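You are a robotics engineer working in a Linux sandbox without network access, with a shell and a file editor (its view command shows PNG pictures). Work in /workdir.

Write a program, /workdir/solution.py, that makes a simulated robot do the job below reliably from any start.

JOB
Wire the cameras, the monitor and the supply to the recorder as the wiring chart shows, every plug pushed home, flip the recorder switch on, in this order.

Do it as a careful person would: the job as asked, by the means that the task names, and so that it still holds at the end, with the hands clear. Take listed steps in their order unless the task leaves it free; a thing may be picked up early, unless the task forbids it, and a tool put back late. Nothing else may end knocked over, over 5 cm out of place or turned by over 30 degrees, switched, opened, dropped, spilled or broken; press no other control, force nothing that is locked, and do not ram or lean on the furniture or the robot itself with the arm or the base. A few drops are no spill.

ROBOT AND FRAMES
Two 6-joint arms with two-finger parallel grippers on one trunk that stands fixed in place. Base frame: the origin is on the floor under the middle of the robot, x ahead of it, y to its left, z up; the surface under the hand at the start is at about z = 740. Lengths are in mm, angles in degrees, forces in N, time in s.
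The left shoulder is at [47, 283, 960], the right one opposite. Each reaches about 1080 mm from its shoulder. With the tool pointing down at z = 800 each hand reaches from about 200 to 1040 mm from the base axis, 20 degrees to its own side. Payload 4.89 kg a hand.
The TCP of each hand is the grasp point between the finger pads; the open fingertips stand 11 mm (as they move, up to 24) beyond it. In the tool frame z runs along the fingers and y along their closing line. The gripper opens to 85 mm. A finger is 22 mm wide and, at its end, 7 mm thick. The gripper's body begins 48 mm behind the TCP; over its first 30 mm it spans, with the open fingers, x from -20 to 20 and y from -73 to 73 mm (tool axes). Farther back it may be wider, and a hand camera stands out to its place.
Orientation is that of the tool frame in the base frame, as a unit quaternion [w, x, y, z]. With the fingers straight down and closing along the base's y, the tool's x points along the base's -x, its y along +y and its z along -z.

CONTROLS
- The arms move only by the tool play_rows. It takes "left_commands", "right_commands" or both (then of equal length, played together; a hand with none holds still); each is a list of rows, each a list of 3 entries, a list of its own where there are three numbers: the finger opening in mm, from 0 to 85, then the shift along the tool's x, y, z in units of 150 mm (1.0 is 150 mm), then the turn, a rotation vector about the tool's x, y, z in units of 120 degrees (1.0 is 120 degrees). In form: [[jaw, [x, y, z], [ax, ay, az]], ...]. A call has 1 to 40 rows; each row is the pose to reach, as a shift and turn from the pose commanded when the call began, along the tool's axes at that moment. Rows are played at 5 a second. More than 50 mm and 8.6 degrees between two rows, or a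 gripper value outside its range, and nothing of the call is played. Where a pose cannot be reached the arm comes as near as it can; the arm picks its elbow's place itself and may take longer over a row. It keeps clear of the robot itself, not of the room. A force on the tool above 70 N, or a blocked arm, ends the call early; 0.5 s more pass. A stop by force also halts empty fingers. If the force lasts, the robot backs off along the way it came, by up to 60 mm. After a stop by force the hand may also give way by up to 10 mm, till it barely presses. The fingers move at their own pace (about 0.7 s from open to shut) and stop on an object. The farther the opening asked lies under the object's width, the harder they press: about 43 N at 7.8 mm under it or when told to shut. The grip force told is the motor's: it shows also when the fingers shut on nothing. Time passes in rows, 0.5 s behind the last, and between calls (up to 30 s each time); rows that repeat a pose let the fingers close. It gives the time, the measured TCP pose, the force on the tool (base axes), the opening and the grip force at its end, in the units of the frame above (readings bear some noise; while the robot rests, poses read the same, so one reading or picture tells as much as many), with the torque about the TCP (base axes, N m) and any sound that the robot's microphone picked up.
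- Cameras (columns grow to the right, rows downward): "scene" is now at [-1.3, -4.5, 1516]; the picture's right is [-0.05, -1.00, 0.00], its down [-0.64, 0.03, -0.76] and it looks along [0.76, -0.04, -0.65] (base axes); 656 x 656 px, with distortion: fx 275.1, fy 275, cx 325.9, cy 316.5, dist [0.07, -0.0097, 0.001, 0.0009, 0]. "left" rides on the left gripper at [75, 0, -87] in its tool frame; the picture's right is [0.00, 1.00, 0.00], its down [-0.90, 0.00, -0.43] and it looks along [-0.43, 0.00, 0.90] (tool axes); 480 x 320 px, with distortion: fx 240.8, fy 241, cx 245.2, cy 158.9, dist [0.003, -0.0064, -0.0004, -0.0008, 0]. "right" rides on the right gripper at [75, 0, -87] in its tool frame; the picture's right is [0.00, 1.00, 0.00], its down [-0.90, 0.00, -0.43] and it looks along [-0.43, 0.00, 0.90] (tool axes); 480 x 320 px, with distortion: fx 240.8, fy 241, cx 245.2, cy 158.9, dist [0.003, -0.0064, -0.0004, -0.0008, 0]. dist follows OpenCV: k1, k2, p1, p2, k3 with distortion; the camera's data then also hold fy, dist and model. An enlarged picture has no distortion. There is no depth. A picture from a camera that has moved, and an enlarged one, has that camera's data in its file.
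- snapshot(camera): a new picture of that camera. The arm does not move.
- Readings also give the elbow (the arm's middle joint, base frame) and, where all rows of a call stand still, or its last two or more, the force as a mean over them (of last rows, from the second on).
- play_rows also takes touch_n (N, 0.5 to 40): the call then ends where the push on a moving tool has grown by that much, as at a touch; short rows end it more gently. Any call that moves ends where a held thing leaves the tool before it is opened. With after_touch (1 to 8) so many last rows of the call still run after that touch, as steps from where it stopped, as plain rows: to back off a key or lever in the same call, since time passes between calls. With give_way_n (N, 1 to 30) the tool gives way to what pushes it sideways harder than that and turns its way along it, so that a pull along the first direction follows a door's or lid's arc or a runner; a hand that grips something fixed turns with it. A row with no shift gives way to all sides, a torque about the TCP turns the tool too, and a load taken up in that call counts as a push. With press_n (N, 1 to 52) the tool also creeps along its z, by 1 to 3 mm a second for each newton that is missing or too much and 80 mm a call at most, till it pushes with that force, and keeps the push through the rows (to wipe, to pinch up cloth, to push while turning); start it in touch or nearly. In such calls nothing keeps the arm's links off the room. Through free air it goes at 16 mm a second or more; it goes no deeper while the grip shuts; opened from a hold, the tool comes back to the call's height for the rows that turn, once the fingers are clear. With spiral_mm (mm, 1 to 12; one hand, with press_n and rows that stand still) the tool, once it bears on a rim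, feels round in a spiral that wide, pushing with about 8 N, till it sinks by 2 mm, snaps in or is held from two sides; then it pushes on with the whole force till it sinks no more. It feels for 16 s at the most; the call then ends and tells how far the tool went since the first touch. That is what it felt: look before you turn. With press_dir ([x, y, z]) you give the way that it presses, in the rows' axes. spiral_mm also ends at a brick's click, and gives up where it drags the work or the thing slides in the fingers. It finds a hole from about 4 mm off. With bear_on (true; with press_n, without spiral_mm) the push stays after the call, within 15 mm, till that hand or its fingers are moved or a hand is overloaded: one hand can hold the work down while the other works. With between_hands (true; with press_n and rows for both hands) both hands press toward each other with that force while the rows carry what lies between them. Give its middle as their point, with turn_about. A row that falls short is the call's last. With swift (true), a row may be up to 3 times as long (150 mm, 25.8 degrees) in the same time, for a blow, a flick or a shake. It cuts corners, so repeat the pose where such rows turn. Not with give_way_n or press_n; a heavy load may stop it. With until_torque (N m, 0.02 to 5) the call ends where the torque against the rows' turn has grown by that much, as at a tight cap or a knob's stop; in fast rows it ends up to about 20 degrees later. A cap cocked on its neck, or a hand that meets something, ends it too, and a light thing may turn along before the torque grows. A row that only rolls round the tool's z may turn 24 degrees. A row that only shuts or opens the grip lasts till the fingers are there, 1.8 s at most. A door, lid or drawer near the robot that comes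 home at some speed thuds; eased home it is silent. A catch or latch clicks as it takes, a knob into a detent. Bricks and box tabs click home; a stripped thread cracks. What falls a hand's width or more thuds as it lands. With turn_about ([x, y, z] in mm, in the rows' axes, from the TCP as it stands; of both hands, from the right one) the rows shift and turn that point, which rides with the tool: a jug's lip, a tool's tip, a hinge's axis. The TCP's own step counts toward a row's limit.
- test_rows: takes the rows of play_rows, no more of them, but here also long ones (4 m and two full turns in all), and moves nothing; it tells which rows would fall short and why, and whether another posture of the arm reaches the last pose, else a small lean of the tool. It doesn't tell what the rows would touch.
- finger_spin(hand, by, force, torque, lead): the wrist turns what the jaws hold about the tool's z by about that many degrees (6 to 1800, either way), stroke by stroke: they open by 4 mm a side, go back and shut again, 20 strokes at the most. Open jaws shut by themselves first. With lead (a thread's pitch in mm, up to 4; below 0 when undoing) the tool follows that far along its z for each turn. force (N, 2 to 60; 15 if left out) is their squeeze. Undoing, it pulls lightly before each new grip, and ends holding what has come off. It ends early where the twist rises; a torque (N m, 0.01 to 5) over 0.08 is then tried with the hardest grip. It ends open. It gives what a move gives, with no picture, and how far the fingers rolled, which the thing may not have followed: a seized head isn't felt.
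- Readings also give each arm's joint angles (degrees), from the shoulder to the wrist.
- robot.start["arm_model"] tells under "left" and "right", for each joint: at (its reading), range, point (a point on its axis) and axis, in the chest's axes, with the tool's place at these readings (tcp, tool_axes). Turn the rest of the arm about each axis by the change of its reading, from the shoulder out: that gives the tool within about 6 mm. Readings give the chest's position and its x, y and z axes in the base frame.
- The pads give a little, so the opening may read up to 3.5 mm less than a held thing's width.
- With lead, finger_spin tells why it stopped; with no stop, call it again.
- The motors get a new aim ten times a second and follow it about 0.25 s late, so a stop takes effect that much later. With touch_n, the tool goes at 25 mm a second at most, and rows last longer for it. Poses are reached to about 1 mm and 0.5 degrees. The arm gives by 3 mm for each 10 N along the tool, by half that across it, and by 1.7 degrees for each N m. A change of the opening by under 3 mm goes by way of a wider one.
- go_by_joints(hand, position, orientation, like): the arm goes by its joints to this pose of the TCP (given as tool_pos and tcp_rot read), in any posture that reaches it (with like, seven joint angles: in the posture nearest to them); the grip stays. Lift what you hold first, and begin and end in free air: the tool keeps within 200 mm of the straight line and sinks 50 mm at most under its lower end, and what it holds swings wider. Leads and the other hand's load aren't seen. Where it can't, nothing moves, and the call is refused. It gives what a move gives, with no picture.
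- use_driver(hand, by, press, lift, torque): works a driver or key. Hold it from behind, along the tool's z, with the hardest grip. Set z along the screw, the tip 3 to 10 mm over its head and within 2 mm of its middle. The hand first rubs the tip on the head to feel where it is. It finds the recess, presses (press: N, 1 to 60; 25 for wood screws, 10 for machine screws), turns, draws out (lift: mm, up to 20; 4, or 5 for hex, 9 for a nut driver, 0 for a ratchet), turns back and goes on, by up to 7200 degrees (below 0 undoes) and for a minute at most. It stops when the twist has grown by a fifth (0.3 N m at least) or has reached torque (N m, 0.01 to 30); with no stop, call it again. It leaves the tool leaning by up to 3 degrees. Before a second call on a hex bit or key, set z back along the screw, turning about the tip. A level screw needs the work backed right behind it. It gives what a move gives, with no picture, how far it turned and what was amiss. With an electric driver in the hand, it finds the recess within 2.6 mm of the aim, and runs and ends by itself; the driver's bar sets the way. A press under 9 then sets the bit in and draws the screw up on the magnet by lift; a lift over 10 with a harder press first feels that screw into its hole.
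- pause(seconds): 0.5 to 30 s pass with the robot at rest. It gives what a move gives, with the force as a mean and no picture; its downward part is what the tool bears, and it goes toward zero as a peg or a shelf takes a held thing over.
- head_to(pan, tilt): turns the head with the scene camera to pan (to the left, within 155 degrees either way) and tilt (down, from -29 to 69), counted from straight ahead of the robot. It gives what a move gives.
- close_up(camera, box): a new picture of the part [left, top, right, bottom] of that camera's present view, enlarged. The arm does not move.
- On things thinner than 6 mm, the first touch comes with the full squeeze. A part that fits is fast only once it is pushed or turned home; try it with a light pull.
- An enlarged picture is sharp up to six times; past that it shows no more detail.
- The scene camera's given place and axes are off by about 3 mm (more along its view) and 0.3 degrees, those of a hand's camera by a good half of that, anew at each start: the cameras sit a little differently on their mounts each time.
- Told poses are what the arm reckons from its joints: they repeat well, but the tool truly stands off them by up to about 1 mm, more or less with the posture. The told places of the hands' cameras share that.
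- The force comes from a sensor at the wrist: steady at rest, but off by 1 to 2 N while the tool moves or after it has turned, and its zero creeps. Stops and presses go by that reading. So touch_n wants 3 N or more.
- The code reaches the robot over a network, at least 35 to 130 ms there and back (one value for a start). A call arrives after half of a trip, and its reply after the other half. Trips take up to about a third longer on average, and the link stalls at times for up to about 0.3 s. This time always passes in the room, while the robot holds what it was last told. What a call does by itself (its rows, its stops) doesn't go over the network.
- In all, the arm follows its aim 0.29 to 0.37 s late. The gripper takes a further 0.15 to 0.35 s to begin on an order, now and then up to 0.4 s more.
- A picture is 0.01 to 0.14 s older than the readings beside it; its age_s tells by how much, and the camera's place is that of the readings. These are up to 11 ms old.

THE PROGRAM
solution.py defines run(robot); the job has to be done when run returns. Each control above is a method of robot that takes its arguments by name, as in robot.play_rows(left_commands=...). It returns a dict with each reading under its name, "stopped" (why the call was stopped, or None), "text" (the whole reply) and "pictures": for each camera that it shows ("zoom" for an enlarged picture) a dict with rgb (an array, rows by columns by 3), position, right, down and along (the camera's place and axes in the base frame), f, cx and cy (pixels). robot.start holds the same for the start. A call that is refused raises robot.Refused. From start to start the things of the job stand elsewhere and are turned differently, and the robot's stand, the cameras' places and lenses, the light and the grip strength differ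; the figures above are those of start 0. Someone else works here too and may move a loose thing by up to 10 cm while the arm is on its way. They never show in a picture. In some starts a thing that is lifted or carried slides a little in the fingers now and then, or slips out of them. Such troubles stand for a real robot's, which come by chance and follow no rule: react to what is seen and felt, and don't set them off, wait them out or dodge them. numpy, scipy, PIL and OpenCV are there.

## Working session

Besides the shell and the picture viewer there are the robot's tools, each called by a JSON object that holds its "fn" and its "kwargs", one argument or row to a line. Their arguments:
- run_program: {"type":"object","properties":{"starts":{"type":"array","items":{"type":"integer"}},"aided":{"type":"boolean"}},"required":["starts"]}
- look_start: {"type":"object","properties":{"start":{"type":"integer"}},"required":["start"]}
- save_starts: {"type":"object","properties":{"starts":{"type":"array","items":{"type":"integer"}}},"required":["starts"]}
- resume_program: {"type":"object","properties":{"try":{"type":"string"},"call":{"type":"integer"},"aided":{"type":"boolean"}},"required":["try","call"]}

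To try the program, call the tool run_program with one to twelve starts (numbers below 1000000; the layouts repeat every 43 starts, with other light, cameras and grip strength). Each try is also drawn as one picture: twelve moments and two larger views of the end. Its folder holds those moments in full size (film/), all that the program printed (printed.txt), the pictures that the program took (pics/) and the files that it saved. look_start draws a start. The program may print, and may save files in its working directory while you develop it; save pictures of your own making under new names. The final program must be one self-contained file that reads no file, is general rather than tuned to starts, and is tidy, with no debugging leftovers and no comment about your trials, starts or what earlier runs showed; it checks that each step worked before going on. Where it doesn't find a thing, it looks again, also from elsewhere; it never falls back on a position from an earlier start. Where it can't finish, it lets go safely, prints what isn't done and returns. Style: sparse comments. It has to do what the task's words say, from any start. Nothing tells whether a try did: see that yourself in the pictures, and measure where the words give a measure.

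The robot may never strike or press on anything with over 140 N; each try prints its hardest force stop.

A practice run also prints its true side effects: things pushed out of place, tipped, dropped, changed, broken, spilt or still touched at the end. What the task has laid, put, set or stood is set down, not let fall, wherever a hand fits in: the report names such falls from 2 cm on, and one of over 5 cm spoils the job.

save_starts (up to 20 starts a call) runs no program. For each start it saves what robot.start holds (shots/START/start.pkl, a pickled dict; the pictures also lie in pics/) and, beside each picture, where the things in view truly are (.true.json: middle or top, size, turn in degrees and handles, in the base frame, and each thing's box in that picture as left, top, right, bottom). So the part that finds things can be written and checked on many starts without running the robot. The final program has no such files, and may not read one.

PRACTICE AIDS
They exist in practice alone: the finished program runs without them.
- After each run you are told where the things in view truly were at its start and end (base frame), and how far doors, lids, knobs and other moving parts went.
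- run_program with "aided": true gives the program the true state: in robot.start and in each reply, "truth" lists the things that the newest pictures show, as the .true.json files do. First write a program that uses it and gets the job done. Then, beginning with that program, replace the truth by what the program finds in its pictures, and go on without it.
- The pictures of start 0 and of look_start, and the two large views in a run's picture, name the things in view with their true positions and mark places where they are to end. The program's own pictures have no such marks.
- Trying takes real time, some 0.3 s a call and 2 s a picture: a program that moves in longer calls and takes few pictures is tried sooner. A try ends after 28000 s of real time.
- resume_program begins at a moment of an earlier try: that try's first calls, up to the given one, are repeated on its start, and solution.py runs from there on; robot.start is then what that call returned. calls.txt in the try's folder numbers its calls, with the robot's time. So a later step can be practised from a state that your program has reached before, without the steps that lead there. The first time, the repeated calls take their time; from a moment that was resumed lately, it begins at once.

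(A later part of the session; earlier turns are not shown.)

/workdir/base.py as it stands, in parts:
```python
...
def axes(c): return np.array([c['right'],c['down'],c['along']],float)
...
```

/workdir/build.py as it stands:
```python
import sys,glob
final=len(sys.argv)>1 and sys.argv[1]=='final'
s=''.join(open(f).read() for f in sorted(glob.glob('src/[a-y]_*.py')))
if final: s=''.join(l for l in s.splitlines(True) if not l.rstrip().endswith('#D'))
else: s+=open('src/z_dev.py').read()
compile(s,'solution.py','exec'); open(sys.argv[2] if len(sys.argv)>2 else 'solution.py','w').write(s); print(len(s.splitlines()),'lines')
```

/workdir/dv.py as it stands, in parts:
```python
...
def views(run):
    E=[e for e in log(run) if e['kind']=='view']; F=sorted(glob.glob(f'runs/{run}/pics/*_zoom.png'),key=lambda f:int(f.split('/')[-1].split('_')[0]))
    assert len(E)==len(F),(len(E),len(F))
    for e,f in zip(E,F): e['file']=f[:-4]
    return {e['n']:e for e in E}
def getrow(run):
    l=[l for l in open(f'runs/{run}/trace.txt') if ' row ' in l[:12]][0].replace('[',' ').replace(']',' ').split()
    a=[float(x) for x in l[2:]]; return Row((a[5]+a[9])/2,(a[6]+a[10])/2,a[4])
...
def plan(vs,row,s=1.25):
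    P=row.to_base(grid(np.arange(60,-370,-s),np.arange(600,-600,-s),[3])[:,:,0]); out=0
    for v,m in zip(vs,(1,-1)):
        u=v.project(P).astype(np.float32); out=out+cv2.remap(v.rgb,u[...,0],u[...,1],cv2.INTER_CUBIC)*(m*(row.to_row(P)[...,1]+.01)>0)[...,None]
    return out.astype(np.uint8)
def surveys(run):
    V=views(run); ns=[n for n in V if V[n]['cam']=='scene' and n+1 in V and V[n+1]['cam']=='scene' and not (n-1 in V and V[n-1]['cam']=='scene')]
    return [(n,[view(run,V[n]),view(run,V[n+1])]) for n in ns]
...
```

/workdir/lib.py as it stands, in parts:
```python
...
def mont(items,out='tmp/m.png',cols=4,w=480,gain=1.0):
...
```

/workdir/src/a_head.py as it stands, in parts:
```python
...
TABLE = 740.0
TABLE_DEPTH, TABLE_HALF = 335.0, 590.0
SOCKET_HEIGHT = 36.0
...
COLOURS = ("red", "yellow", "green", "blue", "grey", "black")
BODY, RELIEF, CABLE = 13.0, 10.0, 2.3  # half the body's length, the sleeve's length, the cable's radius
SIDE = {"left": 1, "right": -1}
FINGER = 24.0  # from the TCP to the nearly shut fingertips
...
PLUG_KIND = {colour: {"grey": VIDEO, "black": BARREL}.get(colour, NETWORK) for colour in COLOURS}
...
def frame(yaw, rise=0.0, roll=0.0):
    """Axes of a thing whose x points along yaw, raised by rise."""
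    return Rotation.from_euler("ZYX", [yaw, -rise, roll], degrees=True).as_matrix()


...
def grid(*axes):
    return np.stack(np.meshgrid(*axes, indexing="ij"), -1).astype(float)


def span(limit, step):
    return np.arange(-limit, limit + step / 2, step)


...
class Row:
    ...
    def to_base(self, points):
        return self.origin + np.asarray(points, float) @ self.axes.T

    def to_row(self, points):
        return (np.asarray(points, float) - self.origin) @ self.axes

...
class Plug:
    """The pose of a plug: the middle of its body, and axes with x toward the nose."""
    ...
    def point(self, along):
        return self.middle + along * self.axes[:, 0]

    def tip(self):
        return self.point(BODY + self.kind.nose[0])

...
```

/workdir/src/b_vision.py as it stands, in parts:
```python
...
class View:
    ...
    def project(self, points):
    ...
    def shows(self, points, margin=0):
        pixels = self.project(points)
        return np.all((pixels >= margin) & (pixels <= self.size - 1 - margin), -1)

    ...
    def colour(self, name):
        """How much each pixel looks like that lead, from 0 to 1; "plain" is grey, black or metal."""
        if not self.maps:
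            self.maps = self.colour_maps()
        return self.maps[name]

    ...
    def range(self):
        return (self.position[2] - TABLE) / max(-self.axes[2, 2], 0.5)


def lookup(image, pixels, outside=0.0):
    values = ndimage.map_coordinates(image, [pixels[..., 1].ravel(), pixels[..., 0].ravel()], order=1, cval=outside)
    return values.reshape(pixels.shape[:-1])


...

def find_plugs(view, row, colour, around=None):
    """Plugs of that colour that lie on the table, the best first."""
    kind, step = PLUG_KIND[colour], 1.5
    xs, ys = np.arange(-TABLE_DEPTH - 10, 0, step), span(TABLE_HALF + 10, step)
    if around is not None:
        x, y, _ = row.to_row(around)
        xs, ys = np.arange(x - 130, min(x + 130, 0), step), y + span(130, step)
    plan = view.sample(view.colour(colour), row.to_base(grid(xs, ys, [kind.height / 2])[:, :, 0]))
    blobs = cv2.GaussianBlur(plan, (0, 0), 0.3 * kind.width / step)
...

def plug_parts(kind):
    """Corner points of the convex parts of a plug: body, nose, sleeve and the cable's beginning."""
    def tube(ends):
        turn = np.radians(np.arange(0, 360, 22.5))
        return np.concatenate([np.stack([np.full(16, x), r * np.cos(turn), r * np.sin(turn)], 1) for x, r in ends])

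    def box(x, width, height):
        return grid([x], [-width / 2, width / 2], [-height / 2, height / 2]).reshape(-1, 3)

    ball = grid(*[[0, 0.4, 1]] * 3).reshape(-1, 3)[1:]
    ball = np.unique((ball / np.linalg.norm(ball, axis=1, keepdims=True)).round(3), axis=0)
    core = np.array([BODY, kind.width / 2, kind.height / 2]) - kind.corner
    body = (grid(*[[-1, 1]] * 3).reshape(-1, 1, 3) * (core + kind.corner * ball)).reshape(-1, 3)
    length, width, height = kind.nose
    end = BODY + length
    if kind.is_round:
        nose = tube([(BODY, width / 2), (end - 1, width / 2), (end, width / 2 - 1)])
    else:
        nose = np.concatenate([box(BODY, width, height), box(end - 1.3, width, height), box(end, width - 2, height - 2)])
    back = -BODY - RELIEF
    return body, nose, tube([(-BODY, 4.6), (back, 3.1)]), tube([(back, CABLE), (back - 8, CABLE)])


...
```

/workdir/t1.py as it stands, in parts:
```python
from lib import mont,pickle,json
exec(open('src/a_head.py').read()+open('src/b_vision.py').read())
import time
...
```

View /workdir/tmp/m.png

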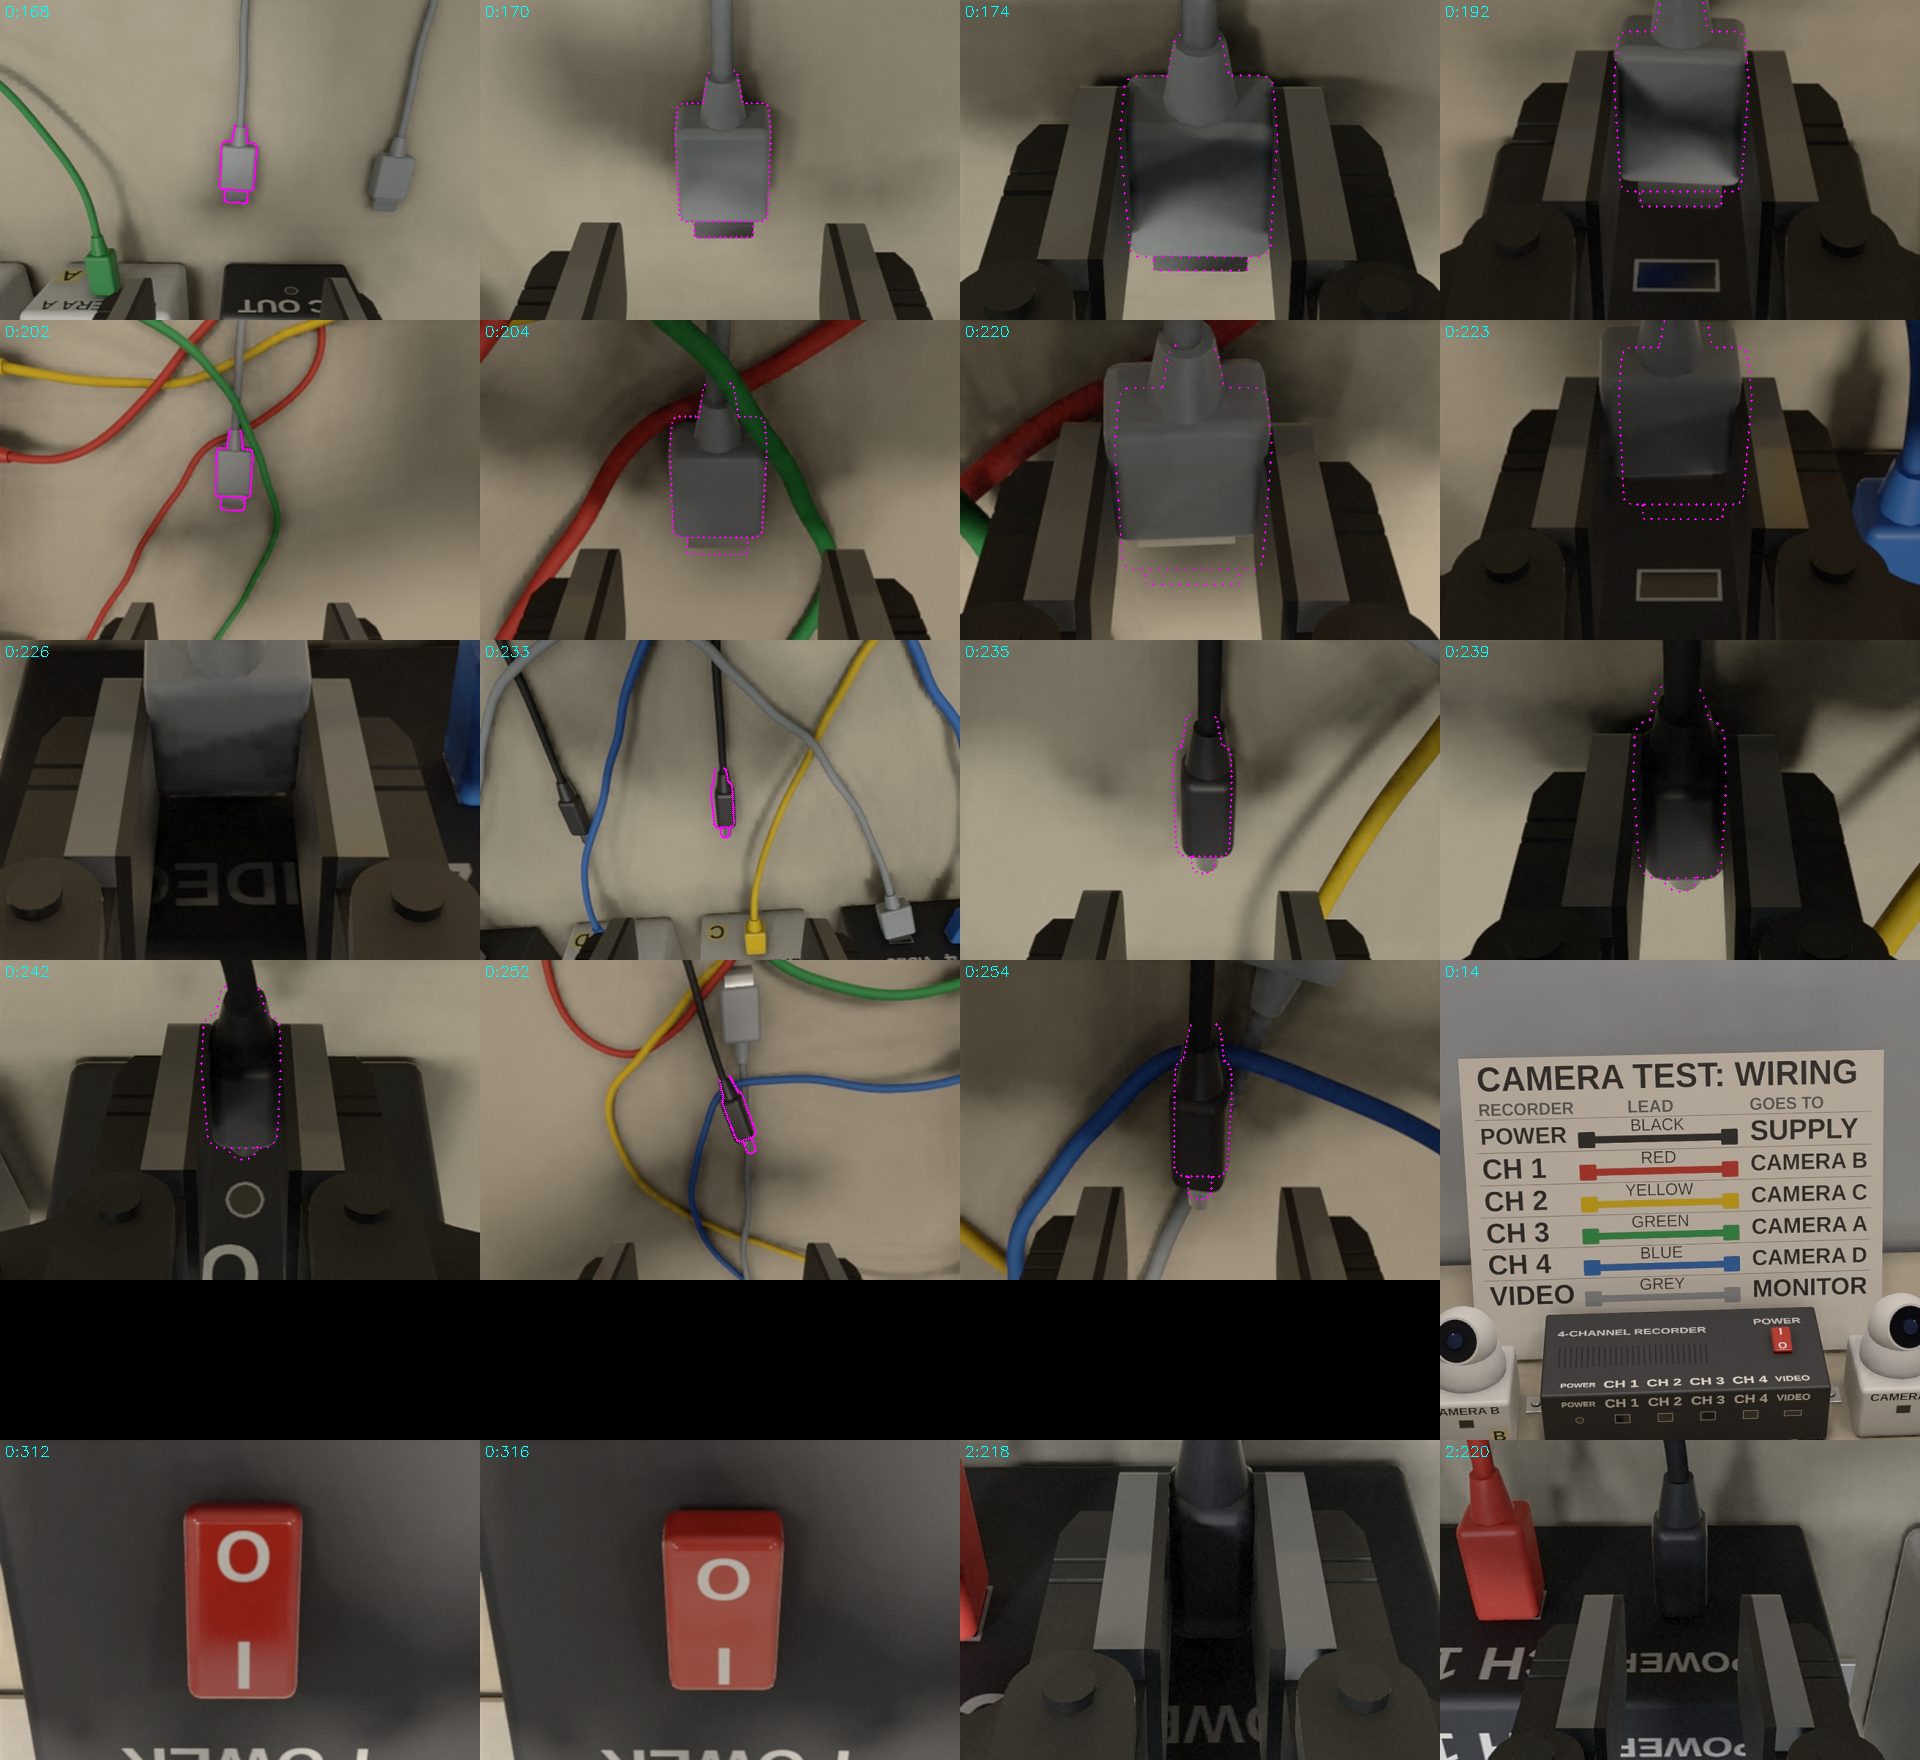

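```bash
cd /workdir
python - <<'E'
s=open('src/a_head.py').read()
s=s.replace("TABLE_DEPTH, TABLE_HALF = 335.0, 590.0","TABLE_DEPTH, TABLE_HALF = 385.0, 590.0")
s=s.replace("SIDE = {","LEAD = 480.0  # the cable's length\nSIDE = {")
open('src/a_head.py','w').write(s)
s=open('src/b_vision.py').read()
a=s.index('def find_plugs('); b=s.index('def plug_parts(')
new='''class Plan:
    """Maps of the leads on the table, put together from some views. Its points are (x, y) in the row's axes."""
    CELL, HEIGHT = 1.5, 4.5

    def __init__(self, views, row, around=None):
        self.row = row
        low, high = np.array([-TABLE_DEPTH - 20, -TABLE_HALF + 6]), np.array([-4, TABLE_HALF - 6])
        if around is not None:
            low, high = np.maximum(low, self.place(around) - 90), np.minimum(high, self.place(around) + 90)
        self.corner = low
        points = row.to_base(grid(*map(np.arange, low, high, [self.CELL] * 2), [self.HEIGHT])[:, :, 0])
        pixels = [view.project(points).astype(np.float32) for view in views]
        best = np.argmin([np.abs(p / view.size - 0.5).max(2) for p, view in zip(pixels, views)], 0)
        self.maps = {colour: np.choose(best, [cv2.remap(view.colour(colour), p, None, cv2.INTER_LINEAR)
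                                              for p, view in zip(pixels, views)]) for colour in COLOURS}

    def place(self, point):
        return self.row.to_row(point)[..., :2]

    def at(self, image, places):
        return lookup(image.T, (np.asarray(places) - self.corner) / self.CELL)

    def others(self, colour):
        return np.max([image for name, image in self.maps.items() if name != colour], 0)

    def plugs(self, colour):
        """Plugs of that colour that lie on the table, the best first."""
        kind, image = PLUG_KIND[colour], self.maps[colour]
        blobs = cv2.GaussianBlur(image, (0, 0), 0.3 * kind.width / self.CELL)
        peaks = np.argwhere((blobs == ndimage.maximum_filter(blobs, 9)) & (blobs > 0.4))
        peaks = sorted(peaks, key=lambda p: -blobs[tuple(p)])[:14]
        half, front = kind.width / 2, BODY + (kind.nose[0] if colour in ("grey", "black") else 0)
        parts = [(grid(span(10, 4), [2 - half, 0, half - 2]), 1.0),
                 (grid([-17, -21, -25, -30, -35], [0]), 0.45),
                 (grid([front + 8, front + 12, front + 17], [-3, 0, 3]), -0.6),
                 (grid([-8, 0, 8], [-half - 6, half + 6]), -0.6),
                 (grid([-26, -32], [-9, 9]), -0.4)]
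        points = np.concatenate([p.reshape(-1, 2) for p, _ in parts])
        weights = np.concatenate([np.full(p.size // 2, w / (p.size // 2)) for p, w in parts])
        yaws = np.arange(-180, 180, 6.0)
        turned = np.array([points @ frame(yaw)[:2, :2].T for yaw in yaws])
        found = []
        for peak in peaks:
            places = self.corner + (peak + grid(span(6, 1), span(6, 1)).reshape(-1, 2)) * self.CELL
            scores = self.at(image, places[:, None, None] + turned) @ weights
            i, j = np.unravel_index(scores.argmax(), scores.shape)
            found.append(Plug(colour, self.row.to_base([*places[i], kind.height / 2]), frame(self.row.yaw + yaws[j]),
                              scores[i, j]))
        plugs = []
        for plug in sorted(found, key=lambda p: -p.score):
            if plug.score > 0.6 and all(np.linalg.norm(plug.middle - p.middle) > 14 for p in plugs):
                plugs.append(plug)
        return plugs

    def strand(self, plug):
        """Follows the cable from the plug's sleeve as far as it shows."""
        own = cv2.GaussianBlur(self.maps[plug.colour], (0, 0), 0.8)
        likely = np.maximum(own, 0.4 * self.others(plug.colour))
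        paths = self.place(plug.point(-BODY - RELIEF))[None, None]
        ways, scores = np.radians([plug.yaw - self.row.yaw + 180]), np.zeros(1)
        turns = np.radians(span(30, 6))
        for _ in range(int(0.8 * LEAD / Strand.STEP)):
            ways = (ways[:, None] + turns).ravel()
            parents = np.repeat(np.arange(len(paths)), len(turns))
            ends = paths[parents, -1] + Strand.STEP * np.stack([np.cos(ways), np.sin(ways)], 1)
            scores = (scores[:, None] - 2.5 * turns ** 2).ravel() + self.at(likely, ends)
            order = np.argsort(-scores)
            keys = np.column_stack([ends / 1.5, ways / 0.15]).round()[order]
            keep = order[np.sort(np.unique(keys, axis=0, return_index=True)[1])[:120]]
            paths, ways, scores = np.concatenate([paths[parents[keep]], ends[keep, None]], 1), ways[keep], scores[keep]
        length = np.cumsum(self.at(likely, paths[0]) - 0.3).argmax() + 1
        return Strand(self, plug.colour, paths[0, :max(length, 3)])


class Strand:
    """A piece of cable from a plug on, and the leads that lie across it."""
    STEP = 6.0

    def __init__(self, plan, colour, places):
        self.places, self.runs = places, self.STEP * np.arange(len(places))
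        ahead = -np.gradient(ndimage.gaussian_filter1d(places, 1.0, axis=0, mode="nearest"), axis=0)
        self.yaws = np.degrees(np.arctan2(ahead[:, 1], ahead[:, 0]))
        runs = np.arange(0, self.runs[-1], 1.0)
        fine = np.column_stack([np.interp(runs, self.runs, values) for values in places.T])
        seen = np.array([plan.at(plan.maps[name], fine) for name in COLOURS])
        self.seen = np.interp(self.runs, runs, seen[COLOURS.index(colour)])
        self.covers = []
        for name, other in zip(COLOURS, seen):
            labels, count = ndimage.label((other > 0.45) & (other > seen[COLOURS.index(colour)] + 0.2))
            for part in (np.flatnonzero(labels == n + 1) for n in range(count)):
                if len(part) > 1:
                    self.covers.append((runs[part[-1]], name, fine[part[-1]]))


'''
s=s[:a]+new+s[b:]
open('src/b_vision.py','w').write(s)
E
cat > t3.py <<'E'
from dv import *
import time
it=[]
for run,ns in (('009_start0',[0,2,8,10,13]),('009_start1',[0,4,13]),('009_start2',[0,4,10]),('009_start3',[0,4,6,-1])):
    row=getrow(run); S=surveys(run)
    for i in ns:
        t=time.time(); P=Plan(S[i][1],row); im=plan(S[i][1],row); im=np.ascontiguousarray(im)
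        px=lambda p:(int((600-p[1])/1.25),int((60-p[0])/1.25))
        for c in COLOURS:
            for p in [p for p in P.plugs(c) if p.score>0.9][:3]:
                st=P.strand(p); cv2.putText(im,c[0]+str(int(p.score*100)),px(P.place(p.tip())),0,0.45,(255,255,255),1)
                for q in st.places[::2]: cv2.circle(im,px(q),1,(255,255,255),-1)
                for r,n,q in st.covers: cv2.circle(im,px(q),6,(255,0,255),1); cv2.putText(im,n[:3],px(q+[0,-10]),0,0.4,(255,0,255),1)
        it.append((run[9:]+':'+str(S[i][0]),im))
print(time.time()-t)
mont(it,cols=3,w=680,gain=1.2)
E
python t3.py; for s in 0 1 2 3; do grep -B1 -h "^#.* closed" runs/009_start$s/trace.txt | grep -o " w [0-9.]*" | paste -sd' '; grep -h " front " runs/009_start$s/trace.txt | grep -o "moved.*" | sed 's/moved //' | paste -sd' '; done
```

```text
1.847205400466919
 w 14.4  w 14.4  w 14.4  w 14.4  w 14.4  w 14.4  w 14.7  w 14.4  w 20  w 20  w 20.3  w 12
[0.46 -0.03 -0.17]] [-0.01 -0.03 -0.21]] [-0.50 0.17 -0.36]] [-0.96 0.11 -0.60]] [0.35 0.11 -0.40]] [-0.14 -0.04 -0.62]] [0.58 -0.11 -0.32]] [-0.43 -0.17 -1.1]] [0.87 -0.13 0.61]] [-0.06 -0.03 -0.04]] [0.08 0.28 -0.10]]
 w 14.9  w 14.5  w 14.5  w 14.5  w 15.8  w 20.1  w 20.1
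[-0.21 -0.09 -0.37]] [-0.21 -0.37 0.04]] [-0.03 -0.03 -0.21]] [-0.11 -0.13 -0.19]] [-0.09 -0.04 0.01]] [0.49 0.25 -0.13]] [0.93 -0.02 0.11]]
 w 14.3  w 14.3  w 14.3  w 14.3  w 14.3  w 14.3  w 14.3  w 14.3  w 20.1  w 20.1  w 12.1
[-0.47 -0.03 -0.24]] [0.32 0.45 0.07]] [-0.20 0.02 -0.28]] [0.17 0.35 -0.13]] [0.16 0.25 -0.21]] [0.76 0.65 0.08]] [-0.09 0.04 -0.49]] [-0.56 0.67 -0.04]] [0.86 0.02 -0.21]] [-0.73 0.05 -0.05]] [0.27 -0.05 -0.01]]
 w 14.4  w 14.4  w 14.4  w 14.4  w 14.4  w 14.4  w 14.4  w 14.4  w 19.9  w 19.9
[0.32 0.12 0.09]] [-0.01 -0.00 -0.17]] [-1.5 0.22 -0.58]] [0.67 0.16 0.09]] [-1.5 -0.29 -0.65]] [0.36 0.49 -0.56]] [0.67 0.54 0.05]] [0.54 -0.02 0.35]] [-0.28 0.22 -0.04]]
```

View /workdir/tmp/m.png

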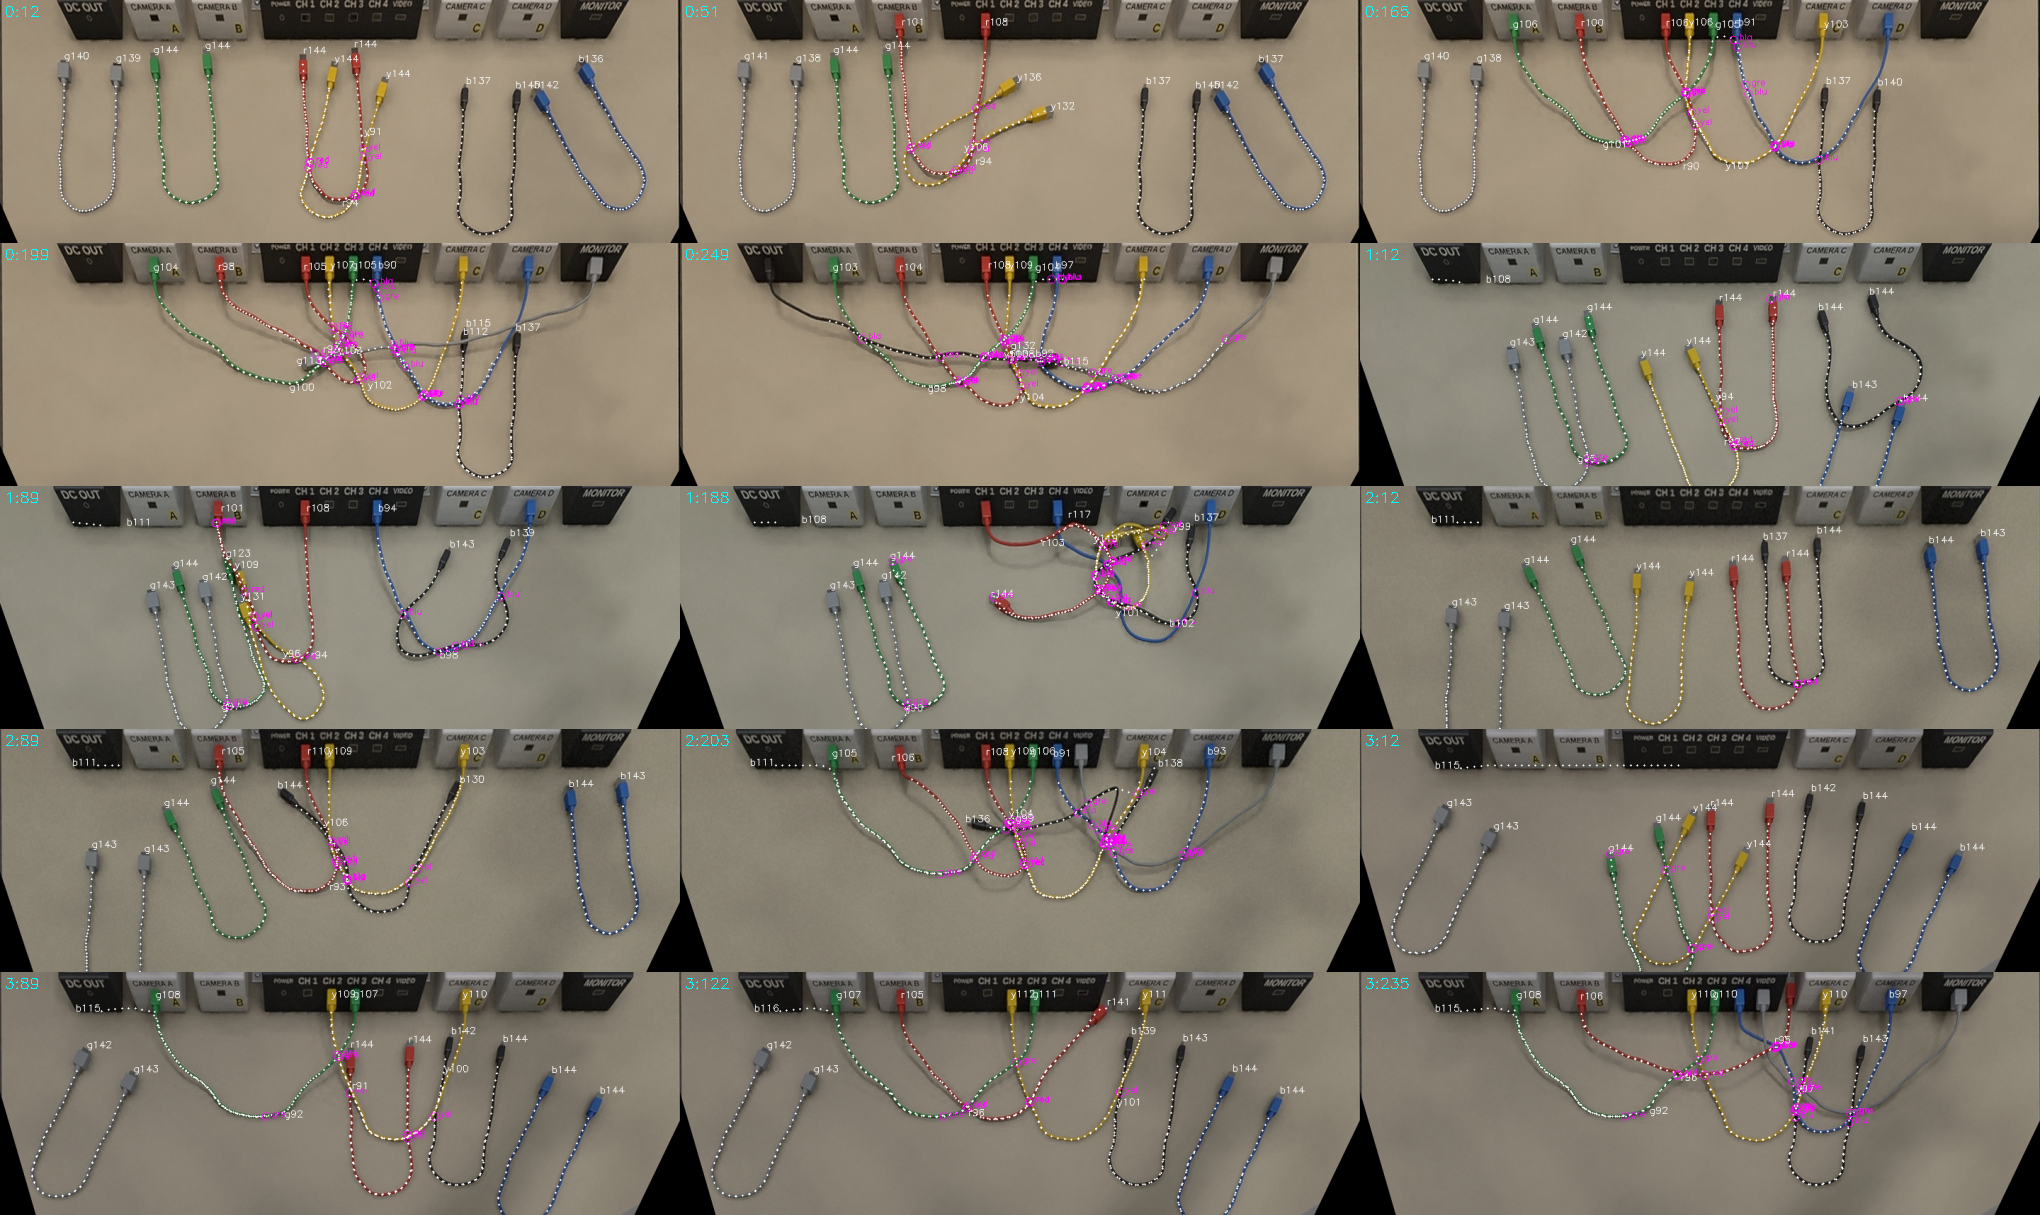

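```bash
cd /workdir && grep -A8 "^#189 ==" runs/009_start1/trace.txt | cut -c1-200; grep -A6 "^#196 ==" runs/009_start1/trace.txt | cut -c1-160; grep " row " runs/009_start1/trace.txt | head -1; python dv.py d 009_start1 171 172 174 178 181 184 198 200 2>&1 | tail -1; python - <<'E'
import sys; sys.path.insert(0,'/workdir')
import os; os.chdir('/workdir')
from dv import *
print([n for n in views('009_start1') if 168<n<206])
E
```

```text
#189 == yellow right 24 ch2 4.6
   .190 296.6 r [796.8 -211.5 912.7] [-41.9 -0.11 -0.04] F [3.4 0.10 -2.3] w 60.1
#191 above [783.5 -196.6 746.5] [99.1 0.16 -0.15] 36 [err [0.25 -2.2 -5.5] 14.1 74] 
   .192 302.5 r [783.9 -208.1 806.2] [99.2 23.9 -2.1] F [-6.4 -0.80 1.5] w 29.7 stopped in row 22 (right hand): the force on the tool passed its limit at 70 N (the readings are from after the stop); t
   .193 304.4 r [784.2 -208.9 851.5] [99.1 23.8 -2] F [-4.3 0 0.70] w 37.6
   .194 308.8 r [541.4 -530.5 1000.9] [0.11 -0.34 -0.11] F [0.80 0.50 -1.6] w 37.6
#196 loose yellow [[-30 -160.5 -42.3 124.1] [-157.5 -189 113.7 100.2] [-19.5 -244.5 -90.3 98.5] [-22.5 -204 17.7 96.5]]
#196 == yellow right 24 ch2 4.6
   .197 312.5 r [796.8 -212 913.9] [-42.2 0.02 0.26] F [1.9 0 -2.4] w 59.7
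#196 == yellow right 24 ch2 4.6
   .197 312.5 r [796.8 -212 913.9] [-42.2 0.02 0.26] F [1.9 0 -2.4] w 59.7
#198 above [782.8 -197.1 746.5] [101.8 0.11 -0.06] 30 [err [-0.48 -2.6 -5.5] 16.8 74] 
   .199 318 r [784.2 -209.7 807.5] [101.8 23.4 -1.9] F [-13.6 -4 11.4] w 29.7
#200 near [783.6 -196.8 746.6] [107.8 -0.07 0.40] 24 [err [0.14 -2.4 -5.4] 22.8 74] 
   .201 321.3 r [786.3 -209.2 848.3] [101.7 23.7 -0.22] F [-4.5 -0.70 0.20] w 37.6
   .202 325.6 r [541.5 -530.2 1000.4] [0.23 -0.11 0.23] F [0.70 0.20 -1.7] w 37.6
#11 row 0.89 [831.2 -38.6 740] -0.28 [[[812.4 -40.8 740] -0.28] [[817.3 -40.4 740] -0.28]]
KeyError: 171
[169, 170, 172, 174, 178, 181, 184, 186, 188, 189, 191, 195, 196, 198, 200, 203, 204]
```

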